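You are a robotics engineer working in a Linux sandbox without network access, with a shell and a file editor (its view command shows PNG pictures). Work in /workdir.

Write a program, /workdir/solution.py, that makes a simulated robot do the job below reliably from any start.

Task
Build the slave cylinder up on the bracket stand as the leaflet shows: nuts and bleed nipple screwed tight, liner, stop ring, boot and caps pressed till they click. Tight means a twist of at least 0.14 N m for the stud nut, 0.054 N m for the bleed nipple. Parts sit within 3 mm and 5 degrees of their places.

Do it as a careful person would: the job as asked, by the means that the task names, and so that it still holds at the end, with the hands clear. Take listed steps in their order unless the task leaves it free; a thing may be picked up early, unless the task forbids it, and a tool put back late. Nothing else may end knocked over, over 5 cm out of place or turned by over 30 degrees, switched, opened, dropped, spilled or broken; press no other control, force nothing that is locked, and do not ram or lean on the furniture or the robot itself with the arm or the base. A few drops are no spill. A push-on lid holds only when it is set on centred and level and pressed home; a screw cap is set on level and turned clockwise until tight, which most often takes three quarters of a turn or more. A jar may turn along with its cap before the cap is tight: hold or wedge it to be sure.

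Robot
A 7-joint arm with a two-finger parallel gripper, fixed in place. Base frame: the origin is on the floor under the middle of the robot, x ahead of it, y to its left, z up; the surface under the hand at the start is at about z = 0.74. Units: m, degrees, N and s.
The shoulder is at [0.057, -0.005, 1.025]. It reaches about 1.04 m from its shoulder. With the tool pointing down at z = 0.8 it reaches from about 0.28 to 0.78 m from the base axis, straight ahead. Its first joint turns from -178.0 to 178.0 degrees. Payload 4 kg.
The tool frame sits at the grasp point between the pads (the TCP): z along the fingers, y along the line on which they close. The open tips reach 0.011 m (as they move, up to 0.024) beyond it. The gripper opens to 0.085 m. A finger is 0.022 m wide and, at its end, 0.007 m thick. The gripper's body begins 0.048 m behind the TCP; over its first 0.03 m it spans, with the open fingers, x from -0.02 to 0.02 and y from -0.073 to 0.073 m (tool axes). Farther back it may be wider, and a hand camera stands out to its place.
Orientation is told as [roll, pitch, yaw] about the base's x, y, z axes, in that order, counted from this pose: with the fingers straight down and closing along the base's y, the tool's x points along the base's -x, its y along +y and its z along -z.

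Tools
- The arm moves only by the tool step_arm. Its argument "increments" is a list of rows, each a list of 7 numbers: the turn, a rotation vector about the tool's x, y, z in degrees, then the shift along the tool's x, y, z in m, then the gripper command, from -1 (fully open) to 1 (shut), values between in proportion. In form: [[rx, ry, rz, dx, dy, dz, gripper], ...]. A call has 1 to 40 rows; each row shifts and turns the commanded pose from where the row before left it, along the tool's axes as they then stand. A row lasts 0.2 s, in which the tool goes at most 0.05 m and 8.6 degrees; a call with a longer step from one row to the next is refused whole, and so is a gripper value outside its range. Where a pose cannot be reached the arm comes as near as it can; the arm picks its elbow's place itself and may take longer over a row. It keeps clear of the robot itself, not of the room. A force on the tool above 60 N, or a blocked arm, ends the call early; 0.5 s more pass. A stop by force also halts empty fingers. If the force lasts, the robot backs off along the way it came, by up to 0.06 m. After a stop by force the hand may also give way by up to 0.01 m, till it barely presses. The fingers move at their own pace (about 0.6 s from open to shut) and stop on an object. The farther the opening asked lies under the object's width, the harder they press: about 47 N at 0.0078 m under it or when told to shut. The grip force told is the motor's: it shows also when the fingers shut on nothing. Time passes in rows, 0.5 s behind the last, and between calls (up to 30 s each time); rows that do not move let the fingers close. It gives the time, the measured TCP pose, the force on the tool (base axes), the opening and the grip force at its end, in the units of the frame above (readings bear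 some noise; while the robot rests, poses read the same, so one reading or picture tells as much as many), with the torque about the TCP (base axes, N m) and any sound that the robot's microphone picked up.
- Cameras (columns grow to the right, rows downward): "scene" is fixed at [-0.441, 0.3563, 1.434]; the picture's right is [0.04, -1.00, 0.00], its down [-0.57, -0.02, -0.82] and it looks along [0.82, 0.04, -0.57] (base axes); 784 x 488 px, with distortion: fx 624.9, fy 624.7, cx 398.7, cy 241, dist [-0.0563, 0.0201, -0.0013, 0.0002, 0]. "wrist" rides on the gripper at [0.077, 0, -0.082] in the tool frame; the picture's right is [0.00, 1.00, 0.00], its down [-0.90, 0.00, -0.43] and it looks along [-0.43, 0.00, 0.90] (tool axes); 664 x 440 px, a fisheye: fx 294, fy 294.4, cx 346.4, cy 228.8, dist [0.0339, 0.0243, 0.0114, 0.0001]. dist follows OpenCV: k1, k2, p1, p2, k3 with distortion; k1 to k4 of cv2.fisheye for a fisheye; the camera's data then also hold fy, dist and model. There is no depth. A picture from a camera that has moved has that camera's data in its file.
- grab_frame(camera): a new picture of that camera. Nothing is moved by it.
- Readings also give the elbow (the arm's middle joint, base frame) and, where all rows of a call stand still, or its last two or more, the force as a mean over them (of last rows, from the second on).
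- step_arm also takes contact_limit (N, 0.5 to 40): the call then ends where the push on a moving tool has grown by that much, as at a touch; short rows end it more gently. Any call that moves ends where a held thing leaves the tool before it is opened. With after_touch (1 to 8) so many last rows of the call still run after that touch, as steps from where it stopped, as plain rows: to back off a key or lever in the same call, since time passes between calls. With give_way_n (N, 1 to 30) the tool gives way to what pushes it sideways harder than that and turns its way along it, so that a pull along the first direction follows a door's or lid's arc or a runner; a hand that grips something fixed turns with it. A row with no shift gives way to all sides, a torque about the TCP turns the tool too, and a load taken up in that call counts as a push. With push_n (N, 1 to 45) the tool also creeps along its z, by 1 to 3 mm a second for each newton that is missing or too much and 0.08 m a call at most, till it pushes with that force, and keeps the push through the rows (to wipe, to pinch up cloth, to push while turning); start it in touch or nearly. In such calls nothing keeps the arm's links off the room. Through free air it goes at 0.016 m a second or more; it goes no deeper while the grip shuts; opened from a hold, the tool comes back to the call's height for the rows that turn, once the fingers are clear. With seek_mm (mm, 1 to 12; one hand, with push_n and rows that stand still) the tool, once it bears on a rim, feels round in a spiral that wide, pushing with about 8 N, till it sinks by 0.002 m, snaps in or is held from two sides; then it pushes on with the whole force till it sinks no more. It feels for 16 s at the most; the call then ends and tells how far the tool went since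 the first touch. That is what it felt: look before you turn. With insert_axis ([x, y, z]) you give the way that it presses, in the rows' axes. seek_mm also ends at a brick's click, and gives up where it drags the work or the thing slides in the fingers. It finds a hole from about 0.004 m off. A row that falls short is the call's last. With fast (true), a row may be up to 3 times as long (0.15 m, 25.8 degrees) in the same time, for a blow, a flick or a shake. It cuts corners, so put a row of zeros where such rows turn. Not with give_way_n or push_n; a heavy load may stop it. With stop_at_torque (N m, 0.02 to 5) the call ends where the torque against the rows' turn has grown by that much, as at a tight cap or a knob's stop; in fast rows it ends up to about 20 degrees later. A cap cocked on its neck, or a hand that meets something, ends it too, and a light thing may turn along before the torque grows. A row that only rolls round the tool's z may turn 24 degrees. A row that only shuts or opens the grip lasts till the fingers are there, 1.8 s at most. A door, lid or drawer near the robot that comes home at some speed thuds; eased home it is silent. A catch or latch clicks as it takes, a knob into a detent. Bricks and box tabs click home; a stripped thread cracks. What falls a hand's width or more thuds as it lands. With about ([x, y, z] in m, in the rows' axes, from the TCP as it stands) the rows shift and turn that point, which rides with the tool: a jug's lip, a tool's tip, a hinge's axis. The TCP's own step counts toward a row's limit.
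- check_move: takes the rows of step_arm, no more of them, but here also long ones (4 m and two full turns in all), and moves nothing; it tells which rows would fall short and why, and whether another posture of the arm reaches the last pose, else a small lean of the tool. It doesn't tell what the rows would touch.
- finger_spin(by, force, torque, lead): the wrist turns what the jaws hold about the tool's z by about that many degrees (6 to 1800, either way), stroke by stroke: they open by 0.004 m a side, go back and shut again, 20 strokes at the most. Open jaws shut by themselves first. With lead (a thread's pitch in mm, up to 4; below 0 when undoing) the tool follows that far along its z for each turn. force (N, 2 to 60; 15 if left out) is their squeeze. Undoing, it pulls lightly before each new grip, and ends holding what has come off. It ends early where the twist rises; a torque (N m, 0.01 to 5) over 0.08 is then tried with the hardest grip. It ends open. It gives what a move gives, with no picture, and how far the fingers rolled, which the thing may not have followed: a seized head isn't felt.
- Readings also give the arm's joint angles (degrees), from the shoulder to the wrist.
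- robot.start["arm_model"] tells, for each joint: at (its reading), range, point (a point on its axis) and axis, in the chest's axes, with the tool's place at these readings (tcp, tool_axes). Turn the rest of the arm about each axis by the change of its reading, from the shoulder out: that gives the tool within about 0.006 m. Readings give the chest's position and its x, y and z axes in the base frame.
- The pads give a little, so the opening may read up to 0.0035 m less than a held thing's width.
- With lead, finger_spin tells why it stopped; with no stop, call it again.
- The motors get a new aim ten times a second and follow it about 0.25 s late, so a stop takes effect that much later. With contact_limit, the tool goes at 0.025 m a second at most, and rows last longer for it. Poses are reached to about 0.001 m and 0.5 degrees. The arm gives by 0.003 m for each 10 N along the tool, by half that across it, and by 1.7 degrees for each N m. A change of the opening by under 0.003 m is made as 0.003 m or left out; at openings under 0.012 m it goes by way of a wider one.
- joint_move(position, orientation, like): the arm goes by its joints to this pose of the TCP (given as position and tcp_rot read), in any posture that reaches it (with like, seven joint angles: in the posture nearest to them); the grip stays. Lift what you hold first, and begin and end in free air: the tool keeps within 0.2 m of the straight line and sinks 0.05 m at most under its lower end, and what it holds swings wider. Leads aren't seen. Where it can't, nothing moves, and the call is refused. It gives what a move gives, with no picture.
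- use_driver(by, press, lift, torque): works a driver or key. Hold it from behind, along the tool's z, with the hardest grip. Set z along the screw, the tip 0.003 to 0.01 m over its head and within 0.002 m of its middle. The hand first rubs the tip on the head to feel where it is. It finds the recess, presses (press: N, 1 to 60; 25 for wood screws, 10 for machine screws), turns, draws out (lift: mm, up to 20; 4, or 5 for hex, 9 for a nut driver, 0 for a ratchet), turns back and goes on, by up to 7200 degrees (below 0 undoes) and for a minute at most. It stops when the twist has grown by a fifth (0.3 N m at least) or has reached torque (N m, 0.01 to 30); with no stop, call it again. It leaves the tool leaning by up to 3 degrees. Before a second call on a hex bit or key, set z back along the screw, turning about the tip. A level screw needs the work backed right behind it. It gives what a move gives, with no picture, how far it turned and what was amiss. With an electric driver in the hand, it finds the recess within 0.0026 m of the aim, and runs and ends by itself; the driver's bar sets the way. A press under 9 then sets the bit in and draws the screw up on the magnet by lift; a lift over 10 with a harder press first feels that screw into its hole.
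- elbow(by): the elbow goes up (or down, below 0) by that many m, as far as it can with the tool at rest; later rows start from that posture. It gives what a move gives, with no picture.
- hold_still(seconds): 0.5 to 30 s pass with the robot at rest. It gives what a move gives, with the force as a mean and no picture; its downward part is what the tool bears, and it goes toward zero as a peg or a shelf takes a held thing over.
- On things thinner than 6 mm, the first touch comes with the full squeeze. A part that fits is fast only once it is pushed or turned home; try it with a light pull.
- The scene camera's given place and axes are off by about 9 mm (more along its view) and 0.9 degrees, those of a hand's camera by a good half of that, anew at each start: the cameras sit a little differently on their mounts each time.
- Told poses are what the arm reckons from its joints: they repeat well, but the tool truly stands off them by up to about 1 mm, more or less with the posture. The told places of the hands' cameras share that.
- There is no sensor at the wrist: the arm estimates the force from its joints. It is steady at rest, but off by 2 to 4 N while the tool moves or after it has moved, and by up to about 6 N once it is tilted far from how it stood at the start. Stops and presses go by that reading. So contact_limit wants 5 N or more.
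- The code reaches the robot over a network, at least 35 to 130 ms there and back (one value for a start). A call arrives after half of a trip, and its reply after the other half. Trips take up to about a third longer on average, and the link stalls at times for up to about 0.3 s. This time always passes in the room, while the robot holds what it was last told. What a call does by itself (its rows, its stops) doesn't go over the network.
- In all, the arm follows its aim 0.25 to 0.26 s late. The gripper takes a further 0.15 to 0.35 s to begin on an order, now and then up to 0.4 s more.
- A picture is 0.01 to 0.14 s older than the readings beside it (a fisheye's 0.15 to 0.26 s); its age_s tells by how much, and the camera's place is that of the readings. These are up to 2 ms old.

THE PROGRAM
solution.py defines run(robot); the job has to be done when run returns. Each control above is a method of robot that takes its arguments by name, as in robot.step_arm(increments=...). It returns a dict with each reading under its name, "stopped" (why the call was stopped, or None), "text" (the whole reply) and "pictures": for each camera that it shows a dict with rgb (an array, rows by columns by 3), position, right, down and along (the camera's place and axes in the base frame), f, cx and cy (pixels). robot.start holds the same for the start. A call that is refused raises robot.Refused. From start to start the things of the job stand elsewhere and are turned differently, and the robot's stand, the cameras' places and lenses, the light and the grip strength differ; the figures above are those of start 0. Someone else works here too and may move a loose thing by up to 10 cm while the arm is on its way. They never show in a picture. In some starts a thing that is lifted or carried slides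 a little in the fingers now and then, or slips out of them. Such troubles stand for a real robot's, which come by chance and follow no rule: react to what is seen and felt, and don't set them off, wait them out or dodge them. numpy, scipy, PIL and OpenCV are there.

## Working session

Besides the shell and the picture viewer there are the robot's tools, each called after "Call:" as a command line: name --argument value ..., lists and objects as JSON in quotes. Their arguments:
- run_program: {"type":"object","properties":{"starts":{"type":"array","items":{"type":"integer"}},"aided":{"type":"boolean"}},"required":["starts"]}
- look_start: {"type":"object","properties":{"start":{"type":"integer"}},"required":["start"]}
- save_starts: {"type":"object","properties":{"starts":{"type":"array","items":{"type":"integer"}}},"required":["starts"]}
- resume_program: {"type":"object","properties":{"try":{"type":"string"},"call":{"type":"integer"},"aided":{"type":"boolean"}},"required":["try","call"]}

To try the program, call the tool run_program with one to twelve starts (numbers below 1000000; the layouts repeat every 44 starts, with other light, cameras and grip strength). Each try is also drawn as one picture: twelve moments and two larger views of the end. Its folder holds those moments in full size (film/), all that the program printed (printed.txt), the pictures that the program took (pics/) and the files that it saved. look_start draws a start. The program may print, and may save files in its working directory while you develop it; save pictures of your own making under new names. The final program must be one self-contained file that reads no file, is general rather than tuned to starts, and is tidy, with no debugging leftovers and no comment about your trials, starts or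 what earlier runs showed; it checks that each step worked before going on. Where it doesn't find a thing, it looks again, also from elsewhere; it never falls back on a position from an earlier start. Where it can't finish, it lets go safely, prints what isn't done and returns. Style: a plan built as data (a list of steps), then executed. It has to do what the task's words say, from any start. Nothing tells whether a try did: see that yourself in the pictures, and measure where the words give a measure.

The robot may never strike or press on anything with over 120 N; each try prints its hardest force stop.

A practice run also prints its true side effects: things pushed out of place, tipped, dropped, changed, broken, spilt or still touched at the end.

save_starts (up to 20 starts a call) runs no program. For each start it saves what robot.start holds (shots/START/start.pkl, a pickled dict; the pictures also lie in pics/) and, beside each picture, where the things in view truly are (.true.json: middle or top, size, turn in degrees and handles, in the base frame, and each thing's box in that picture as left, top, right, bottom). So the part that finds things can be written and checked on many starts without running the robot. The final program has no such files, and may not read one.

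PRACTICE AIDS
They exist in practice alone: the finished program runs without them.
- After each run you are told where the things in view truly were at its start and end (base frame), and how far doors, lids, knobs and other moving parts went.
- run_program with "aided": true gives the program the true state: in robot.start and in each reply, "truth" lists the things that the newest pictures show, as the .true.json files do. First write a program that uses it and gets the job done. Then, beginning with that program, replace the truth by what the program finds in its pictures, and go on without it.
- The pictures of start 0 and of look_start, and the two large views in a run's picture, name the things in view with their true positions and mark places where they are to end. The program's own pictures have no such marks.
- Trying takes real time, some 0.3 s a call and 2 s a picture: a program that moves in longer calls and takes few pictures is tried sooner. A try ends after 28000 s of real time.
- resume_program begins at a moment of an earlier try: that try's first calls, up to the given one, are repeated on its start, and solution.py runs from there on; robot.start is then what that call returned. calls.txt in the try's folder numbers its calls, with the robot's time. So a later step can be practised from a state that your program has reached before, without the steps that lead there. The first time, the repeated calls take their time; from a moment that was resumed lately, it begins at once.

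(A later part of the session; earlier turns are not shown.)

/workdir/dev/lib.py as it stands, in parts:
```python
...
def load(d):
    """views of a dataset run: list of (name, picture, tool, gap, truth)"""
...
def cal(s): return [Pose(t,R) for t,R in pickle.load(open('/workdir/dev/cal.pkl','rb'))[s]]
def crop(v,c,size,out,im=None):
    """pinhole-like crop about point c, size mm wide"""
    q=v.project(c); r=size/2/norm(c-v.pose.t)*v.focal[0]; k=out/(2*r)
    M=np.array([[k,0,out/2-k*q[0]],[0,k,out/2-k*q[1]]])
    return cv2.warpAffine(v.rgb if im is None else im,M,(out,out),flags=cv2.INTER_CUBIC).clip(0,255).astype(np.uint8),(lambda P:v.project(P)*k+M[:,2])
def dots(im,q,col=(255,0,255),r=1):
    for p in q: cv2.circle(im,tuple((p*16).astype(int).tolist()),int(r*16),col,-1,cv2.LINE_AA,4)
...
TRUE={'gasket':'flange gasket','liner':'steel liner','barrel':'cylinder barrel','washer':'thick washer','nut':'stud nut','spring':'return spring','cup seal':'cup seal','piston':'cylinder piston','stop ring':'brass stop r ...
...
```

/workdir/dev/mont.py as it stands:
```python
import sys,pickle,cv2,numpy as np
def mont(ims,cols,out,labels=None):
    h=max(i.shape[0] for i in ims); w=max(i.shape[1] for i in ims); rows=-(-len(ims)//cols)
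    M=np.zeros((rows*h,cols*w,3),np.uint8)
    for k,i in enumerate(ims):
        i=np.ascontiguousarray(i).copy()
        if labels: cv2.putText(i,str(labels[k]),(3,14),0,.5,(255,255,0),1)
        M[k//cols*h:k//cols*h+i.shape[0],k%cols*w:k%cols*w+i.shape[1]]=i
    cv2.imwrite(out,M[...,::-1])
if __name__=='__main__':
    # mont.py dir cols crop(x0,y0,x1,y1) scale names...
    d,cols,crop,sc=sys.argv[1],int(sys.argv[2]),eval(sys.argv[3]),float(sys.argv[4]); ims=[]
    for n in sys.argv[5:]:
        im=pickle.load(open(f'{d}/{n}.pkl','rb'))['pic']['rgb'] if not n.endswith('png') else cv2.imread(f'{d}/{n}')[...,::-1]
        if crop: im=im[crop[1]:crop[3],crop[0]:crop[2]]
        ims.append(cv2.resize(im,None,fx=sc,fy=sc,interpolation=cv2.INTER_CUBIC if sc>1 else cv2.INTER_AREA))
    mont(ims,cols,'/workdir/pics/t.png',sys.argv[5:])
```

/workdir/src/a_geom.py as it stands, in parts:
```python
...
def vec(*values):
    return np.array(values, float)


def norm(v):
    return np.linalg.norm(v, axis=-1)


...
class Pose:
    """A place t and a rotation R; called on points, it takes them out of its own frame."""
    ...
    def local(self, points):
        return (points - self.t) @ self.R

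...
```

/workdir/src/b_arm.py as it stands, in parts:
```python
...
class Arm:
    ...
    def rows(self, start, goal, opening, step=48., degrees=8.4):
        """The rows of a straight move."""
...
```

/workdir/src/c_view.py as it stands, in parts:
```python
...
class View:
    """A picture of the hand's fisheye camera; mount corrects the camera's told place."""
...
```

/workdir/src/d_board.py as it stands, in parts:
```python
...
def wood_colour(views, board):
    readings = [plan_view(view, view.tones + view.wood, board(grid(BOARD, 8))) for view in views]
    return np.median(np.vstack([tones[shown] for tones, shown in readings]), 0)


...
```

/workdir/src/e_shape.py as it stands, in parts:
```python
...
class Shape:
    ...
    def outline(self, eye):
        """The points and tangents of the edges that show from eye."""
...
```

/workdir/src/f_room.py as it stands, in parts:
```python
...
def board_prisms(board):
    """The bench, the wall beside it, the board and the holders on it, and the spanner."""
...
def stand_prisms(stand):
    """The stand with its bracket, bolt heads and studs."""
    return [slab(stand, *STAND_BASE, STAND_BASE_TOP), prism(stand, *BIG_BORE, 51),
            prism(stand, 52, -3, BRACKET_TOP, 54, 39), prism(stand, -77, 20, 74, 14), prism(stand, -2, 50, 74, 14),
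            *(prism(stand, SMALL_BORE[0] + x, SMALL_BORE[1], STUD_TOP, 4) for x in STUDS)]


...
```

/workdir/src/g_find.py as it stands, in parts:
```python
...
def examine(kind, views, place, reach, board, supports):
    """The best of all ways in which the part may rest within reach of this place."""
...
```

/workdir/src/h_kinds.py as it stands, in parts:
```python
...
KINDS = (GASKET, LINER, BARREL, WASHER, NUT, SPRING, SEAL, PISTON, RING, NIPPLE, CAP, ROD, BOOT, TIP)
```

```bash
cd /workdir; cat src/h_kinds.py src/i_cell.py dev/hook.py dev/ds2.py dev/mk.sh
```

```text
# ---------------------------------------------------------------- the parts

@dataclass(eq=False)
class Kind:
    """What a part looks like and how it may rest.

    tone: its redness and blueness and its least and most brightness, against the board.
    patch: the inner and outer radius and the height of what shows that colour.
    ends: its two ends differ. rolls: it may lie on its side. leans: tilts at which it may lean on the board's edge.
    spins: the turns about its axis that look different.
    """
    name: str
    shape: Shape
    tone: tuple
    patch: tuple
    ends: bool = False
    rolls: bool = False
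    leans: tuple = ()
    spins: tuple = (0,)
    plain: float = .2
    count: int = 1
    blocks: tuple = ()


def tube(height, inner, outer):
    return Shape(height, [(inner, 0), (outer, 0), (outer, height), (inner, height)])


STEEL, RUBBER = (-.16, .23, -.45, 2), (-.15, .26, -3, -.3)
ALL_ROUND, SLOPES = range(0, 360, 10), (24, 36, 48, 60)
BOSS = vec(0, -33, 70.4)

GASKET = Kind('gasket', Shape(1.6, lines=joined([flange(1.6, 25, 11), circle(Z * 1.6, 19.5, 50)])),
              (-.53, .09, -.5, 2), (19, 26, 9), spins=ALL_ROUND, blocks=((0, 0, 1.6, 25), (2, 0, 1.6, 13, 38)))
LINER = Kind('liner', tube(16, 35.4, 39.8), STEEL, (35, 40, 15), leans=(9, 14, 19))
BARREL = Kind('barrel', Shape(82.4, [(0, 0), (18.2, 0), (18.2, 82.4), (15.1, 82.4), (15.1, 74.4), (12.8, 74.4), (12.8, 6), (0, 6)],
                              joined([flange(59.2, 25, 11), circle(BOSS, 8.5, 22), circle(BOSS, 5, 14),
                                      line(vec(-4, 28, 65), vec(-4, 48, 65), 10), line(vec(4, 28, 65), vec(4, 48, 65), 10)]),
                              core=(25, 52, 59)),
              (-.17, .12, -.6, 2), (12, 26, 66), spins=ALL_ROUND, plain=.03,
              blocks=((0, 0, 82.4, 18.2), (0, 0, 59.2, 25), (2, 0, 59.2, 14, 38), (0, -27, 70.4, 8.5, 0, 6), (0, 33, 71, 7, 0, 10)))
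WASHER = Kind('washer', tube(2.5, 4.4, 9.4), (-.13, -.08, -.3, 2), (0, 9, 9), count=2)
NUT = Kind('nut', Shape(6, lines=joined([hexagon(13, 0, 6), circle(Z * 6, 4, 14)]), core=(6.5, 0, 6)),
           (-.12, .2, -.7, 2), (0, 7, 12), rolls=True, spins=range(0, 60, 10), count=2, plain=.05)
SPRING = Kind('spring', Shape(34, lines=helix(11, (.8, 2.4, 9.7, 17, 24.3, 31.6, 33.2)), wire=.8),
              (-.09, .14, -1.2, 2), (0, 13, 17), rolls=True, spins=range(0, 360, 60), plain=.0)
SEAL = Kind('cup seal', Shape(10, [(0, 3), (10.6, 3), (10.6, 0), (12.4, 0), (11.9, 10), (0, 10)]),
            RUBBER, (0, 12, 8), ends=True, rolls=True, leans=SLOPES, plain=.08)
PISTON = Kind('piston', Shape(26, [(0, 0), (12.2, 0), (12.2, 26), (7, 26), (4.5, 22), (4.5, 14), (0, 14)]),
              STEEL, (0, 12, 22), ends=True, rolls=True, leans=SLOPES)
RING = Kind('stop ring', tube(8.5, 7.7, 14.4), (.03, -.52, -1.2, 2), (0, 14, 8), rolls=True, leans=SLOPES)
NIPPLE = Kind('bleed nipple', Shape(28, [(0, 0), (3, 0), (4.5, 2), (4.5, 10), (0, 10), (0, 18), (3, 18), (3, 22), (3.7, 24), (3.3, 26.5), (1.8, 28), (0, 28)],
                                    hexagon(12, 10, 18), core=(6, 10, 18)),
              (-.1, -.2, -.9, 2), (0, 8, 8), ends=True, rolls=True, spins=(0, 30), plain=.0)
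CAP = Kind('red cap', Shape(12, [(0, 9), (4, 9), (4, 0), (6.4, 0), (6, 10.5), (4.8, 12), (0, 12)]),
           (.85, .18, -2.5, 2), (0, 7, 8), ends=True, rolls=True, leans=SLOPES)
ROD = Kind('rod', Shape(74, [(0, 0), (4, 0), (4, 74), (0, 74)]), (-.13, .17, -.45, 2), (0, 4, 73), plain=.0)
BOOT = Kind('boot', Shape(36, [(18.5, 0), (22, 0), (22, 8), (20, 15), (17, 22), (8.5, 32), (8.5, 36), (4.5, 36), (4.5, 30), (18.5, 10)]),
            RUBBER, (0, 21, 14), ends=True, leans=(14, 24, 34))
TIP = Kind('blue tip', Shape(16, [(0, 10), (4.3, 10), (4.3, 0), (7.8, 0), (7.5, 14.5), (6.6, 16), (0, 16)]),
           (-.66, .72, -1.5, 2), (0, 8, 10), ends=True, rolls=True, leans=SLOPES)
KINDS = (GASKET, LINER, BARREL, WASHER, NUT, SPRING, SEAL, PISTON, RING, NIPPLE, CAP, ROD, BOOT, TIP)
# ---------------------------------------------------------------- getting about and looking

CAMERA = vec(78, 0, -82)
SURVEY = ((-210, -60, 220, 180), (-210, -60, 220, 90), (60, -40, 170, 90),
          (300, -20, 220, 90), (400, -60, 220, 0), (300, -130, 220, -50))
LOOKS = np.array([turn(heading(way) * tilt) @ axes(-Z, heading(side)) for side in range(0, 360, 15)
                  for tilt, ways in ((0, 1), (12, 8), (24, 12), (36, 12)) for way in range(0, 360, 360 // ways)])


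@dataclass(eq=False)
class Part:
    """A part: where it was last seen, the close views that show it there, and whether it is fitted."""
    kind: Kind
    seen: Sighting = None
    views: list = field(default_factory=list)
    fitted: bool = False

    def prisms(self):
        pose, shape = self.seen.pose, self.kind.shape
        foot = pose * Pose(-Z * shape.height / 2)
        if self.kind.blocks and pose.z[2] > .9:
            return [prism(foot, *block) for block in self.kind.blocks]
        rise = abs(pose.z[2])
        run = math.sqrt(max(0, 1 - rise ** 2))
        frame = Pose(pose.t, axes(Z, pose.z + 1e-6 * X))
        top = shape.height / 2 * rise + shape.radius * run
        return [prism(frame, 0, 0, top, shape.radius * rise, shape.height / 2 * run, shape.radius * (1 - rise))]


class Cell:
    """The robot at the bench, with what it has seen of the bench."""

    def __init__(self, robot):
        self.arm = Arm(robot)
        self.mount, self.wood = Pose(), 0
        self.board = self.stand = self.leaflet = self.load = None
        self.parts = [Part(kind) for kind in KINDS for _ in range(kind.count)]

    def supports(self):
        return board_prisms(self.board) + stand_prisms(self.stand)

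    def prisms(self, *without):
        parts = [part for part in self.parts if part.seen and part not in without]
        return self.supports() + [self.leaflet] + [p for part in parts for p in part.prisms()]

    def look(self):
        view = View(self.arm.picture(), self.arm.pose, self.arm.gap, self.mount)
        view.board, view.wood = self.board, self.wood
        return view

    def go(self, *goals, **options):
        if not self.arm.move(*goals, **options):
            raise Trouble(f'a move was stopped: {self.arm.stopped}')

    def travel(self, goal, opening=None):
        """Goes to a pose in free air by the lowest way that clears everything."""
        arm, prisms, start = self.arm, self.prisms(), self.arm.aim
        opening = opening or arm.opening
        gap = arm.gap if self.load else max(arm.gap, opening)

        def clear(poses, gap, margin):
            return all(clearance(pose, gap, prisms, self.load) > margin for pose in poses)

        def straight(low, high, gap):
            count = math.ceil(max(norm(high.t - low.t) / 8, angle(high.x, low.x) / 4, angle(high.z, low.z) / 3, 1))
            margin = min(4, clearance(low, gap, prisms, self.load) - .5)
            return clear((between(low, high, (k + 1) / count) for k in range(count)), gap, margin)

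        if norm(goal.t - start.t) < 70 and max(angle(goal.x, start.x), angle(goal.z, start.z)) < 20 and straight(start, goal, gap):
            return self.go(opening, goal, still=2)
        for height in BOARD_LEVEL + vec(0, 75, 110, 145, 180, 220, 270, 330):
            up, over = raised(start, height), raised(goal, height)
            if up is None or over is None:
                continue
            first, last = posture(up), posture(over)
            count = math.ceil((abs(last - first) / (2, 2, 3, 3, 5, 5, 10)).max()) + 2
            if (clear(map(tool_pose, np.linspace(first, last, count)), gap, 18)
                    and straight(start, up, arm.gap) and straight(goal, over, arm.gap if self.load else opening)):
                if norm(up.t - start.t) > 1:
                    self.go(up)
                if not arm.swing(over):
                    raise Trouble(f'a move was stopped: {arm.stopped}')
                return self.go(opening, goal, still=2)
        raise Trouble('there is no clear way')

    def viewpoint(self, target, side=None, standoff=55., past=()):
        """A tool pose that shows the target from near, the camera toward side if that is given."""
        options, prisms, screens = [], self.prisms(), self.prisms(*past)
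        tilts = np.degrees(np.arccos(np.minimum(1, -LOOKS[:, 2, 2])))
        toward = unit(LOOKS @ (CAMERA - Z * standoff))
        costs = tilts / 25 + np.arccos(np.clip(LOOKS[:, :, 0] @ self.arm.aim.x, -1, 1)) / 3
        if side is not None:
            costs += 5 * np.arccos(np.clip(toward @ unit(side), -1, 1))
        for farther in (0, 20, 45, 80, 130, 200):
            options += [(cost + farther / 25, R, standoff + farther) for cost, R in zip(costs, LOOKS)]
        for _, R, distance in sorted(options, key=lambda option: option[0]):
            pose = Pose(target - R[:, 2] * distance, R)
            sight = target + unit(pose(CAMERA) - target) * np.arange(14, 140, 7)[:, None]
            if (posture(pose) is not None and np.maximum(*distances(sight, screens)).min() > 0
                    and clearance(pose, WIDE, prisms, self.load) > 12):
                return pose
        raise Trouble('there is no place to look from')

    def look_down(self, frame, x, y, height, side):
        """A picture from high above a place of the frame, the camera toward side."""
        pose = raised(Pose(frame((x, y, height)), axes(-Z, frame.R @ heading(side))), 0)
        if pose is None:
            pose = raised(Pose(frame((x, y, height)), axes(-Z, frame.R @ heading(side / 2))), 0)
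        if self.leaflet:
            self.travel(pose, WIDE)
        elif self.arm.swing(pose):
            self.go(WIDE, pose)
        else:
            raise Trouble(f'a move was stopped: {self.arm.stopped}')
        return self.look()

    def survey(self):
        """Finds the stand, then calibrates the camera on board and stand, and returns the views."""
        arm = self.arm
        stand, _ = locate_stand(View(arm.reply['pictures']['wrist'], arm.pose, arm.gap, self.mount))
        for attempt in range(6):
            side = min((0, 180), key=lambda b: angle(stand.R @ heading(b), arm.pose.x))
            view = self.look_down(stand, 30, -60, 280, side)
            expected, (stand, share) = stand, locate_stand(view)
            if share > .15 and norm(stand.t - expected.t) < 40:
                break
            if share < .1:
                stand = Pose((*heading(50 - 50 * (attempt % 3))[:2] * 550, BOARD_LEVEL), turn(Z * (-40 - 50 * (attempt % 3))))
        else:
            raise Trouble('the stand is not to be seen')
        views = [view] + [self.look_down(stand, *place) for place in SURVEY]
        self.mount, self.board, self.stand = calibrate(views, self.mount, stand, stand)
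        if min(match(views, board_edges, self.board), match(views, stand_edges, self.stand)) < .45:
            raise Trouble('board and stand do not fit their outlines')
        self.wood = wood_colour(views, self.board)
        for view in views:
            view.board, view.wood = self.board, self.wood
        self.leaflet = locate_leaflet(views, self.board)
        return views

    def search(self, part, views, near=None):
        """The best sighting of the part in the views, at a place that no other part takes."""
        kind, found = part.kind, []
        others = [p for other in self.parts if other is not part and other.seen for p in other.prisms()] + [self.leaflet]
        for peak in colour_peaks(kind, views, self.board, 5):
            showing = sorted((view for view in views if view.sees(peak)), key=lambda view: norm(view.pose.t - peak))
            if showing and (near is None or norm((peak - near)[:2]) < 140) and np.maximum(*distances(peak - 3 * Z, others)).min() > -1:
                found.append(examine(kind, showing[:3], peak, 10, self.board, self.supports()))
                if found[-1].quality > 2 * kind.plain:
                    break
        best = max(found, key=lambda sighting: sighting.quality, default=None)
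        return best if best and best.quality > kind.plain else None

# ---- dev hook: records pictures with tool pose
import pickle as _pk
_DATA=[]; _TAG=['']
_look=Cell.look
def _look2(self):
    r=self.arm.robot.grab_frame(camera='wrist'); p=dict(r['pictures']['wrist'])
    self.arm.picture=lambda: r['pictures']['wrist']
    v=_look(self); p['rgb']=cv2.imencode('.png',p['rgb'])[1]
    with open('data.pkl','ab') as f: _pk.dump(dict(name=_TAG[0],pic=p,t=self.arm.pose.t,R=self.arm.pose.R,gap=self.arm.gap,truth=r.get('truth'),q=self.arm.joints,time=self.arm.reply['t']),f)
    self.truth=r.get('truth')
    return v
Cell.look=_look2
def run(robot):
    c=Cell(robot); views=c.survey()
    _pk.dump([(p.t,p.R) for p in (c.mount,c.board,c.stand)],open('cal.pkl','wb'))
    for p in c.parts: p.seen=c.search(p,views)
    miss=[p.kind.name for p in c.parts if not p.seen]
    if miss: print('missing',miss)
    for p in sorted((p for p in c.parts if p.seen),key=lambda p:-c.board.local(p.seen.pose.t)[0]):
        P=p.seen.pose; a=unit(P.z*(1,1,0)+1e-3*c.board.x)
        if p.kind in (WASHER,NUT) and any(q.kind is p.kind and q.views for q in c.parts): continue
        p.views=[1]
        sides=[a+Z,-a+Z,np.cross(a,Z)+.3*Z] if p.kind not in(GASKET,LINER,WASHER) else [a+2*Z]
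        for j,sd in enumerate(sides):
            _TAG[0]=f'{p.kind.name} {j}'
            try:
                c.travel(c.viewpoint(P.t+Z*(30 if p.kind in (BARREL,ROD) else 0),sd,40,past=[p]),WIDE); c.look()
            except Trouble as e: print(_TAG[0],e)
    c.arm.move(raised(c.arm.aim,950))
#!/bin/bash
# mk.sh extra.py : src/a..  + extra -> solution.py
cd /workdir; cat "$@" > solution.py; python3 -c "import ast;ast.parse(open('solution.py').read())"
```

Call:
run_program --starts '[17,36,15,13,7,12]' --aided true

```text
start 17: the program ran to its end; ended at 398 s after 160 calls; force stops 0; side effects: none; picture: runs/020_start17/film.png
truly, at the start (base frame, m): flange gasket middle [0.635, 0.353, 0.761], turned -90.0 degrees; cylinder barrel middle [0.645, 0.24, 0.793], turned 179.0 degrees; thick washer middle [0.535, 0.365, 0.761], turned -90.0 degrees; thick washer middle [0.535, 0.315, 0.761], turned -90.0 degrees; return spring middle [0.634, -0.418, 0.752], turned -14.0 degrees; cup seal middle [0.549, -0.202, 0.757], turned -122.0 degrees; cylinder piston middle [0.722, -0.361, 0.752], turned -89.0 degrees; clutch rod middle [0.645, -0.305, 0.789], turned -90.0 degrees; steel liner middle [0.402, 0.428, 0.756], turned -121.0 degrees; stud nut middle [0.48, 0.365, 0.763], turned -90.0 degrees; stud nut middle [0.48, 0.315, 0.763], turned -90.0 degrees; brass stop ring middle [0.7, -0.275, 0.753], turned 68.0 degrees; bleed nipple middle [0.584, -0.315, 0.758], turned 18.0 degrees; red dust cap middle [0.449, -0.253, 0.758], turned -173.0 degrees; rubber boot middle [0.441, -0.305, 0.77], turned 68.0 degrees; blue rod tip middle [0.577, -0.138, 0.76], turned 56.0 degrees
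truly, at the end (base frame, m): flange gasket middle [0.635, 0.353, 0.761], turned -90.0 degrees; cylinder barrel middle [0.645, 0.24, 0.793], turned 179.0 degrees; thick washer middle [0.535, 0.365, 0.761], turned -90.0 degrees; thick washer middle [0.535, 0.315, 0.761], turned -90.0 degrees; return spring middle [0.634, -0.418, 0.752], turned -14.0 degrees; cup seal middle [0.549, -0.202, 0.757], turned -122.0 degrees; cylinder piston middle [0.722, -0.361, 0.752], turned -89.0 degrees; clutch rod middle [0.645, -0.305, 0.789], turned -90.0 degrees; steel liner middle [0.402, 0.428, 0.756], turned -121.0 degrees; stud nut middle [0.48, 0.365, 0.763], turned -90.0 degrees; stud nut middle [0.48, 0.315, 0.763], turned -90.0 degrees; brass stop ring middle [0.7, -0.275, 0.753], turned 68.0 degrees; bleed nipple middle [0.584, -0.315, 0.758], turned 18.0 degrees; red dust cap middle [0.449, -0.253, 0.758], turned -173.0 degrees; rubber boot middle [0.441, -0.305, 0.77], turned 68.0 degrees; blue rod tip middle [0.577, -0.138, 0.76], turned 56.0 degrees

start 36: the program ran to its end; ended at 393 s after 158 calls; force stops 0; side effects: none; picture: runs/020_start36/film.png
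truly, at the start (base frame, m): flange gasket middle [0.235, 0.734, 0.761], turned -45.0 degrees; cylinder barrel middle [0.241, 0.57, 0.793], turned -45.0 degrees; thick washer middle [0.156, 0.672, 0.761], turned -45.0 degrees; thick washer middle [0.191, 0.636, 0.761], turned -45.0 degrees; return spring middle [0.654, 0.306, 0.769], turned -59.0 degrees; cup seal middle [0.78, 0.291, 0.752], turned 135.0 degrees; cylinder piston middle [0.709, 0.39, 0.752], turned -44.0 degrees; clutch rod middle [0.707, 0.276, 0.789], turned -45.0 degrees; steel liner middle [0.349, 0.648, 0.76], turned -135.0 degrees; stud nut middle [0.117, 0.633, 0.763], turned -45.0 degrees; stud nut middle [0.152, 0.598, 0.763], turned -45.0 degrees; brass stop ring middle [0.682, 0.219, 0.756], turned 0.0 degrees; bleed nipple middle [0.723, 0.239, 0.758], turned -159.0 degrees; red dust cap middle [0.685, 0.102, 0.746], turned -143.0 degrees; rubber boot middle [0.608, 0.091, 0.77], turned 82.0 degrees; blue rod tip middle [0.56, 0.12, 0.76], turned 69.0 degrees
truly, at the end (base frame, m): flange gasket middle [0.235, 0.734, 0.761], turned -45.0 degrees; cylinder barrel middle [0.241, 0.57, 0.793], turned -45.0 degrees; thick washer middle [0.156, 0.672, 0.761], turned -45.0 degrees; thick washer middle [0.191, 0.636, 0.761], turned -45.0 degrees; return spring middle [0.654, 0.306, 0.769], turned -59.0 degrees; cup seal middle [0.78, 0.291, 0.752], turned 135.0 degrees; cylinder piston middle [0.709, 0.39, 0.752], turned -44.0 degrees; clutch rod middle [0.707, 0.276, 0.789], turned -45.0 degrees; steel liner middle [0.349, 0.648, 0.76], turned -135.0 degrees; stud nut middle [0.117, 0.633, 0.763], turned -45.0 degrees; stud nut middle [0.152, 0.598, 0.763], turned -45.0 degrees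; brass stop ring middle [0.682, 0.219, 0.756], turned 0.0 degrees; bleed nipple middle [0.75, 0.254, 0.758], turned -156.0 degrees; red dust cap middle [0.685, 0.102, 0.746], turned -143.0 degrees; rubber boot middle [0.608, 0.091, 0.77], turned 82.0 degrees; blue rod tip middle [0.56, 0.12, 0.76], turned 69.0 degrees

start 15: the program ran to its end; ended at 365 s after 158 calls; force stops 0; side effects: none; picture: runs/020_start15/film.png
truly, at the start (base frame, m): flange gasket middle [0.306, 0.592, 0.761], turned -45.0 degrees; cylinder barrel middle [0.311, 0.429, 0.793], turned -45.0 degrees; thick washer middle [0.226, 0.53, 0.761], turned -45.0 degrees; thick washer middle [0.262, 0.495, 0.761], turned -45.0 degrees; return spring middle [0.808, 0.023, 0.751], turned -137.0 degrees; cup seal middle [0.653, 0.037, 0.757], turned -105.0 degrees; cylinder piston middle [0.676, -0.004, 0.765], turned -146.0 degrees; clutch rod middle [0.778, 0.134, 0.789], turned -45.0 degrees; steel liner middle [0.406, 0.499, 0.76], turned 57.0 degrees; stud nut middle [0.187, 0.491, 0.763], turned -45.0 degrees; stud nut middle [0.223, 0.456, 0.763], turned -45.0 degrees; brass stop ring middle [0.622, -0.033, 0.756], turned -28.0 degrees; bleed nipple middle [0.725, 0.209, 0.758], turned -168.0 degrees; red dust cap middle [0.624, 0.139, 0.758], turned -143.0 degrees; rubber boot middle [0.749, 0.098, 0.77], turned -18.0 degrees; blue rod tip middle [0.874, 0.076, 0.749], turned 8.0 degrees
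truly, at the end (base frame, m): flange gasket middle [0.306, 0.592, 0.761], turned -45.0 degrees; cylinder barrel middle [0.311, 0.429, 0.793], turned -45.0 degrees; thick washer middle [0.226, 0.53, 0.761], turned -45.0 degrees; thick washer middle [0.262, 0.495, 0.761], turned -45.0 degrees; return spring middle [0.808, 0.023, 0.751], turned -137.0 degrees; cup seal middle [0.653, 0.037, 0.757], turned -105.0 degrees; cylinder piston middle [0.676, -0.004, 0.765], turned -146.0 degrees; clutch rod middle [0.778, 0.134, 0.789], turned -45.0 degrees; steel liner middle [0.406, 0.499, 0.76], turned 57.0 degrees; stud nut middle [0.187, 0.491, 0.763], turned -45.0 degrees; stud nut middle [0.223, 0.456, 0.763], turned -45.0 degrees; brass stop ring middle [0.622, -0.033, 0.756], turned -28.0 degrees; bleed nipple middle [0.725, 0.209, 0.758], turned -168.0 degrees; red dust cap middle [0.624, 0.139, 0.758], turned -143.0 degrees; rubber boot middle [0.749, 0.098, 0.77], turned -18.0 degrees; blue rod tip middle [0.874, 0.076, 0.749], turned 8.0 degrees

start 13: the program ran to its end; ended at 379 s after 150 calls; force stops 0; side effects: none; picture: runs/020_start13/film.png
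truly, at the start (base frame, m): flange gasket middle [0.535, 0.303, 0.761], turned -90.0 degrees; cylinder barrel middle [0.295, 0.356, 0.793], turned -75.0 degrees; thick washer middle [0.435, 0.315, 0.761], turned -90.0 degrees; thick washer middle [0.435, 0.265, 0.761], turned -90.0 degrees; return spring middle [0.559, -0.3, 0.769], turned 151.0 degrees; cup seal middle [0.544, -0.457, 0.745], turned 100.0 degrees; cylinder piston middle [0.333, -0.411, 0.765], turned -14.0 degrees; clutch rod middle [0.545, -0.355, 0.789], turned -90.0 degrees; steel liner middle [0.559, 0.158, 0.76], turned 1.0 degrees; stud nut middle [0.38, 0.315, 0.763], turned -90.0 degrees; stud nut middle [0.38, 0.265, 0.763], turned -90.0 degrees; brass stop ring middle [0.325, -0.357, 0.756], turned -46.0 degrees; bleed nipple middle [0.416, -0.248, 0.758], turned -136.0 degrees; red dust cap middle [0.488, -0.429, 0.758], turned -164.0 degrees; rubber boot middle [0.43, -0.426, 0.77], turned -23.0 degrees; blue rod tip middle [0.409, -0.325, 0.76], turned -77.0 degrees
truly, at the end (base frame, m): flange gasket middle [0.535, 0.303, 0.761], turned -90.0 degrees; cylinder barrel middle [0.295, 0.356, 0.793], turned -75.0 degrees; thick washer middle [0.435, 0.315, 0.761], turned -90.0 degrees; thick washer middle [0.435, 0.265, 0.761], turned -90.0 degrees; return spring middle [0.559, -0.3, 0.769], turned 151.0 degrees; cup seal middle [0.544, -0.457, 0.745], turned 100.0 degrees; cylinder piston middle [0.333, -0.411, 0.765], turned -14.0 degrees; clutch rod middle [0.545, -0.355, 0.789], turned -90.0 degrees; steel liner middle [0.559, 0.158, 0.76], turned 1.0 degrees; stud nut middle [0.38, 0.315, 0.763], turned -90.0 degrees; stud nut middle [0.38, 0.265, 0.763], turned -90.0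 degrees; brass stop ring middle [0.325, -0.357, 0.756], turned -46.0 degrees; bleed nipple middle [0.416, -0.248, 0.758], turned -136.0 degrees; red dust cap middle [0.488, -0.429, 0.758], turned -164.0 degrees; rubber boot middle [0.43, -0.426, 0.77], turned -23.0 degrees; blue rod tip middle [0.409, -0.325, 0.76], turned -77.0 degrees
missing ['barrel']

start 7: the program ran to its end; ended at 413 s after 163 calls; force stops 0; side effects: none; picture: runs/020_start7/film.png
truly, at the start (base frame, m): flange gasket middle [0.27, 0.628, 0.761], turned -45.0 degrees; cylinder barrel middle [0.276, 0.464, 0.793], turned -45.0 degrees; thick washer middle [0.191, 0.566, 0.761], turned -45.0 degrees; thick washer middle [0.226, 0.53, 0.761], turned -45.0 degrees; return spring middle [0.762, 0.124, 0.769], turned -141.0 degrees; cup seal middle [0.68, 0.288, 0.757], turned -106.0 degrees; cylinder piston middle [0.607, 0.22, 0.765], turned 170.0 degrees; clutch rod middle [0.742, 0.17, 0.789], turned -45.0 degrees; steel liner middle [0.35, 0.541, 0.76], turned -45.0 degrees; stud nut middle [0.152, 0.527, 0.763], turned -45.0 degrees; stud nut middle [0.187, 0.491, 0.763], turned -45.0 degrees; brass stop ring middle [0.673, 0.058, 0.756], turned 145.0 degrees; bleed nipple middle [0.524, 0.081, 0.758], turned -48.0 degrees; rubber boot middle [0.633, 0.132, 0.77], turned 57.0 degrees; blue rod tip middle [0.688, -0.036, 0.748], turned -141.0 degrees; bracket stand middle [0.479, 0.366, 0.797], turned -45.0 degrees
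truly, at the end (base frame, m): flange gasket middle [0.27, 0.628, 0.761], turned -45.0 degrees; cylinder barrel middle [0.276, 0.464, 0.793], turned -45.0 degrees; thick washer middle [0.191, 0.566, 0.761], turned -45.0 degrees; thick washer middle [0.226, 0.53, 0.761], turned -45.0 degrees; return spring middle [0.762, 0.124, 0.769], turned -141.0 degrees; cup seal middle [0.68, 0.288, 0.757], turned -106.0 degrees; cylinder piston middle [0.607, 0.22, 0.765], turned 170.0 degrees; clutch rod middle [0.742, 0.17, 0.789], turned -45.0 degrees; steel liner middle [0.35, 0.541, 0.76], turned -45.0 degrees; stud nut middle [0.152, 0.527, 0.763], turned -45.0 degrees; stud nut middle [0.187, 0.491, 0.763], turned -45.0 degrees; brass stop ring middle [0.673, 0.058, 0.756], turned 145.0 degrees; bleed nipple middle [0.524, 0.081, 0.758], turned -48.0 degrees; rubber boot middle [0.633, 0.132, 0.77], turned 57.0 degrees; blue rod tip middle [0.688, -0.036, 0.748], turned -141.0 degrees; box spanner middle [0.163, 0.431, 0.812], turned -45.0 degrees

start 12: the program ran to its end; ended at 426 s after 163 calls; force stops 0; side effects: none; picture: runs/020_start12/film.png
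truly, at the start (base frame, m): flange gasket middle [0.235, 0.592, 0.761], turned -45.0 degrees; cylinder barrel middle [0.241, 0.429, 0.793], turned -45.0 degrees; thick washer middle [0.156, 0.53, 0.761], turned -45.0 degrees; thick washer middle [0.191, 0.495, 0.761], turned -45.0 degrees; return spring middle [0.587, 0.198, 0.769], turned 167.0 degrees; cup seal middle [0.614, -0.01, 0.757], turned -51.0 degrees; cylinder piston middle [0.772, 0.184, 0.752], turned -42.0 degrees; clutch rod middle [0.707, 0.134, 0.789], turned -45.0 degrees; steel liner middle [0.045, 0.46, 0.76], turned -158.0 degrees; stud nut middle [0.117, 0.491, 0.763], turned -45.0 degrees; stud nut middle [0.152, 0.456, 0.763], turned -45.0 degrees; brass stop ring middle [0.728, 0.095, 0.756], turned -89.0 degrees; bleed nipple middle [0.462, 0.45, 0.758], turned -179.0 degrees; red dust cap middle [0.672, 0.153, 0.758], turned 69.0 degrees; rubber boot middle [0.664, 0.029, 0.77], turned -92.0 degrees; blue rod tip middle [0.669, 0.214, 0.76], turned -76.0 degrees
truly, at the end (base frame, m): flange gasket middle [0.235, 0.592, 0.761], turned -45.0 degrees; cylinder barrel middle [0.241, 0.429, 0.793], turned -45.0 degrees; thick washer middle [0.156, 0.53, 0.761], turned -45.0 degrees; thick washer middle [0.191, 0.495, 0.761], turned -45.0 degrees; return spring middle [0.587, 0.198, 0.769], turned 167.0 degrees; cup seal middle [0.614, -0.01, 0.757], turned -51.0 degrees; cylinder piston middle [0.772, 0.184, 0.752], turned -42.0 degrees; clutch rod middle [0.707, 0.134, 0.789], turned -45.0 degrees; steel liner middle [0.045, 0.46, 0.76], turned -158.0 degrees; stud nut middle [0.117, 0.491, 0.763], turned -45.0 degrees; stud nut middle [0.152, 0.456, 0.763], turned -45.0 degrees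; brass stop ring middle [0.728, 0.095, 0.756], turned -89.0 degrees; bleed nipple middle [0.462, 0.45, 0.758], turned -179.0 degrees; red dust cap middle [0.672, 0.153, 0.758], turned 69.0 degrees; rubber boot middle [0.664, 0.029, 0.77], turned -92.0 degrees; blue rod tip middle [0.669, 0.214, 0.76], turned -76.0 degrees
```

```bash
cd /workdir; cat dev/lib.py dev/fake.py; ls runs | tail -12
```

```text
import glob,pickle,json,sys,time,os
exec(''.join(open(f).read() for f in sorted(glob.glob('/workdir/src/*.py'))))
from mont import mont
np.set_printoptions(suppress=True,linewidth=200,precision=2)
def truth0(s):
    th={}
    for c in('scene','wrist'):
        for t in json.load(open(f'/workdir/shots/{s%44}/pics/000_{c}.true.json'))['things']: th[(t['name'],tuple(t.get('centre',[])))]=t
    return list(th.values())
def true_board(s):
    g=[t for t in truth0(s) if 'gasket' in t['name']][0]; R=turn(Z*g['yaw']); o=vec(*g['centre'])*1000-R@vec(-303,35,0)
    o=R@(np.round(R.T@o/50)*50); return Pose((o[0],o[1],752),R)
def blocks_on(v,im,blocks,proj):
    for b in blocks:
        for i,j in itertools.combinations(range(8),2):
            if bin(i^j).count('1')==1:
                q=proj(v.tool(np.linspace(b[i],b[j],8))); cv2.polylines(im,[(q*16).astype(np.int32)],False,(255,0,255),1,cv2.LINE_AA,4)
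CAM=Pose((77,0,-82),np.array([[0,1,0],[-.9023,0,-.4311],[-.4311,0,.9023]]).T)
def load(d):
    """views of a dataset run: list of (name, picture, tool, gap, truth)"""
    out=[]
    if os.path.exists(d+'/data.pkl'):
        f=open(d+'/data.pkl','rb'); E=[]
        while f.peek(1):
            e=pickle.load(f); E+=e if isinstance(e,list) else [e]
        for e in E:
            p=dict(e['pic']); p['rgb']=cv2.imdecode(p['rgb'],1); out.append((e['name'],p,Pose(e['t'],e['R']),e['gap'],e.get('truth')))
        return out
    for f in sorted(glob.glob(d+'/pics/*_wrist.json'))[1:]:
        j=json.load(open(f)); j['rgb']=cv2.imread(f[:-4]+'png')[...,::-1]
        v=View(j,Pose(),85,Pose()); out.append((f[-14:-11],j,v.told*CAM.inverse(),85.,None))
    return out
def draw(v,im,pts,col=(255,0,255),k=1):
    for q in v.project(pts): cv2.circle(im,tuple(((q+.5)*k*16-8).astype(int).tolist()),12,col,-1,cv2.LINE_AA,4)
def cal(s): return [Pose(t,R) for t,R in pickle.load(open('/workdir/dev/cal.pkl','rb'))[s]]
def crop(v,c,size,out,im=None):
    """pinhole-like crop about point c, size mm wide"""
    q=v.project(c); r=size/2/norm(c-v.pose.t)*v.focal[0]; k=out/(2*r)
    M=np.array([[k,0,out/2-k*q[0]],[0,k,out/2-k*q[1]]])
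    return cv2.warpAffine(v.rgb if im is None else im,M,(out,out),flags=cv2.INTER_CUBIC).clip(0,255).astype(np.uint8),(lambda P:v.project(P)*k+M[:,2])
def dots(im,q,col=(255,0,255),r=1):
    for p in q: cv2.circle(im,tuple((p*16).astype(int).tolist()),int(r*16),col,-1,cv2.LINE_AA,4)
def load3(names,d='/workdir/runs/009_start3'):
    out=[]
    for n in names:
        e=pickle.load(open(f'{d}/{n}.pkl','rb')); out.append((n,e['pic'],Pose(e['p']*1000,e['R']),e['o']['finger_gap']*1000,None))
    return out
def draw_prisms(im,pr,prisms,foot=752,col=(255,0,255)):
    for x,y,top,c,s,r,a,b,sl in prisms:
        if a>600 or b>600: continue
        A=np.arange(0,361,10); P=np.array([heading(k)*r+vec(a*np.sign(math.cos(math.radians(k+1))),b*np.sign(math.sin(math.radians(k+1))),0) for k in A])
        P=np.vstack([np.linspace(p,q,8) for p,q in zip(P,np.roll(P,-1,0))])
        z=np.minimum(top,740+sl*(P[:,1]+b)) if sl else top
        W=P@np.array([[c,s,0],[-s,c,0],[0,0,1]])+(x,y,0); W[:,2]=z
        cv2.polylines(im,[(pr(W)*16).astype(np.int32)],False,col,1,cv2.LINE_AA,4)
TRUE={'gasket':'flange gasket','liner':'steel liner','barrel':'cylinder barrel','washer':'thick washer','nut':'stud nut','spring':'return spring','cup seal':'cup seal','piston':'cylinder piston','stop ring':'brass stop ring','bleed nipple':'bleed nipple','red cap':'red dust cap','rod':'clutch rod','boot':'rubber boot','blue tip':'blue rod tip'}
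def survey_views(s,d=None):
    m,b,st=cal(s); D=load(d or f'/workdir/runs/019_start{s}'); n=8 if s==32 else 7
    V=[View(p,t,g,m) for _,p,t,g,_ in D[n-7:n]]; w=wood_colour(V,b)
    def mk(e):
        v=View(e[1],e[2],e[3],m); v.board,v.wood=b,w; return v
    for v in V: v.board,v.wood=b,w
    return V,b,st,D[n:],mk
from lib import *
class FakeRobot:
    """kinematic stand-in for dry runs of the planner"""
    class Refused(Exception): pass
    def __init__(s,start):
        s.start=pickle.load(open(f'/workdir/shots/{start}/start.pkl','rb')); a=Arm(s); s.p=a.pose; s.gap=a.gap; s.t=0; s.q=a.joints; s.hold=0
    def rep(s):
        return {'position':list(s.p.t/1000),'tcp_rot':list(Rotation.from_matrix(s.p.R@FINGERS_DOWN).as_euler('xyz',degrees=True)),'joint angles':list(s.q),'ft_force':[0,0,0],'finger_gap':max(s.gap,s.hold)/1000,'grasp_force':0,'stopped':None,'t':s.t}
    def step_arm(s,increments,**k):
        assert len(increments)<=40
        for r in increments:
            assert norm(vec(*r[3:6]))<=.05 and (norm(vec(*r[:3]))<=8.6 or (norm(vec(*r[:2],*r[3:6]))==0 and abs(r[2])<=24)),r
            s.p=s.p*Pose(vec(*r[3:6])*1000,turn(r[:3])); s.gap=(1-r[6])*42.5; s.t+=.2
        s.t+=.6; return s.rep()
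    def joint_move(s,position,orientation,like):
        s.p=Pose(vec(*position)*1000,Rotation.from_euler('xyz',orientation,degrees=True).as_matrix()@FINGERS_DOWN); s.q=vec(*like); s.t+=3; return s.rep()
019_start32
019_start33
019_start36
019_start38
019_start39
019_start7
020_start12
020_start13
020_start15
020_start17
020_start36
020_start7
```

```bash
cd /workdir; cat > dev/d2.py <<'E'
from lib import *
KN={k.name:k for k in KINDS}
def ds(s,run='020'):
    d=f'/workdir/runs/{run}_start{s}'
    m,b,st=[Pose(t,R) for t,R in pickle.load(open(d+'/cal.pkl','rb'))]
    D=load(d); sv=[e for e in D if e[0]=='']
    V=[View(p,t,g,m) for _,p,t,g,_ in sv[-7:]]; w=wood_colour(V,b)
    def mk(e):
        v=View(e[1],e[2],e[3],m); v.board,v.wood=b,w; v.truth=e[4]; return v
    for v in V: v.board,v.wood=b,w
    return V,b,st,[e for e in D if e[0]],mk
def tcentre(v,kind,near):
    c=[vec(*t['centre'])*1000 for t in v.truth if t['name']==TRUE[kind.name]]
    return min(c,key=lambda p:norm(p-near)) if c else None
E
cat > dev/g6.py <<'E'
from d2 import *
name=sys.argv[1]; size=float(sys.argv[2]); S=[int(a) for a in sys.argv[3:]]; kind=KN[name]; rows=[]
for s in S:
    V,b,st,D,mk=ds(s); vs=[mk(e) for e in D if e[0][:-2]==name]
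    if not vs: continue
    c=tcentre(vs[0],kind,vs[0].tool.t)
    if c is None: c=vs[0].tool((0,0,40))
    f=examine(kind,vs,c,6,b,board_prisms(b)+stand_prisms(st))
    print(s,f.attitude,'q %.2f lead %.1f'%(f.quality,f.lead),'err',f.pose.t-c,'z',f.pose.z,[int(norm(v.pose.t-c)) for v in vs])
    row=[]
    for v in vs:
        im,pr=crop(v,c,size,300); im2=im.copy(); dots(im2,pr(f.pose(kind.shape.outline(f.pose.local(v.pose.t))[0])),r=.8); row+=[im,im2]
    row+=[np.zeros_like(row[0])]*(6-len(row)); rows.append(np.hstack(row))
cv2.imwrite('/workdir/pics/t.png',np.vstack(rows)[...,::-1])
E
cd dev; python3 g6.py 'bleed nipple' 42 17 15 13 7 12
```

```text
17 lying q 0.08 lead 33.2 err [-0.36 -0.46  0.83] z [ 0.28 -0.96  0.  ] [150, 149, 150]
15 lying q 0.35 lead 47.3 err [-0.15 -0.64  0.73] z [-0.18  0.98  0.  ] [155, 156, 156]
13 lying q 0.17 lead 12.6 err [-0.81 -0.32  0.93] z [-0.72  0.7  -0.  ] [148, 146, 146]
7 lying q 0.10 lead 33.3 err [ 1.31 -0.05  0.93] z [-0.82 -0.58  0.  ] [141, 142, 140]
12 lying q 0.08 lead 33.5 err [1.5  0.01 1.03] z [ 0.01  1.   -0.  ] [137, 138, 155]
```

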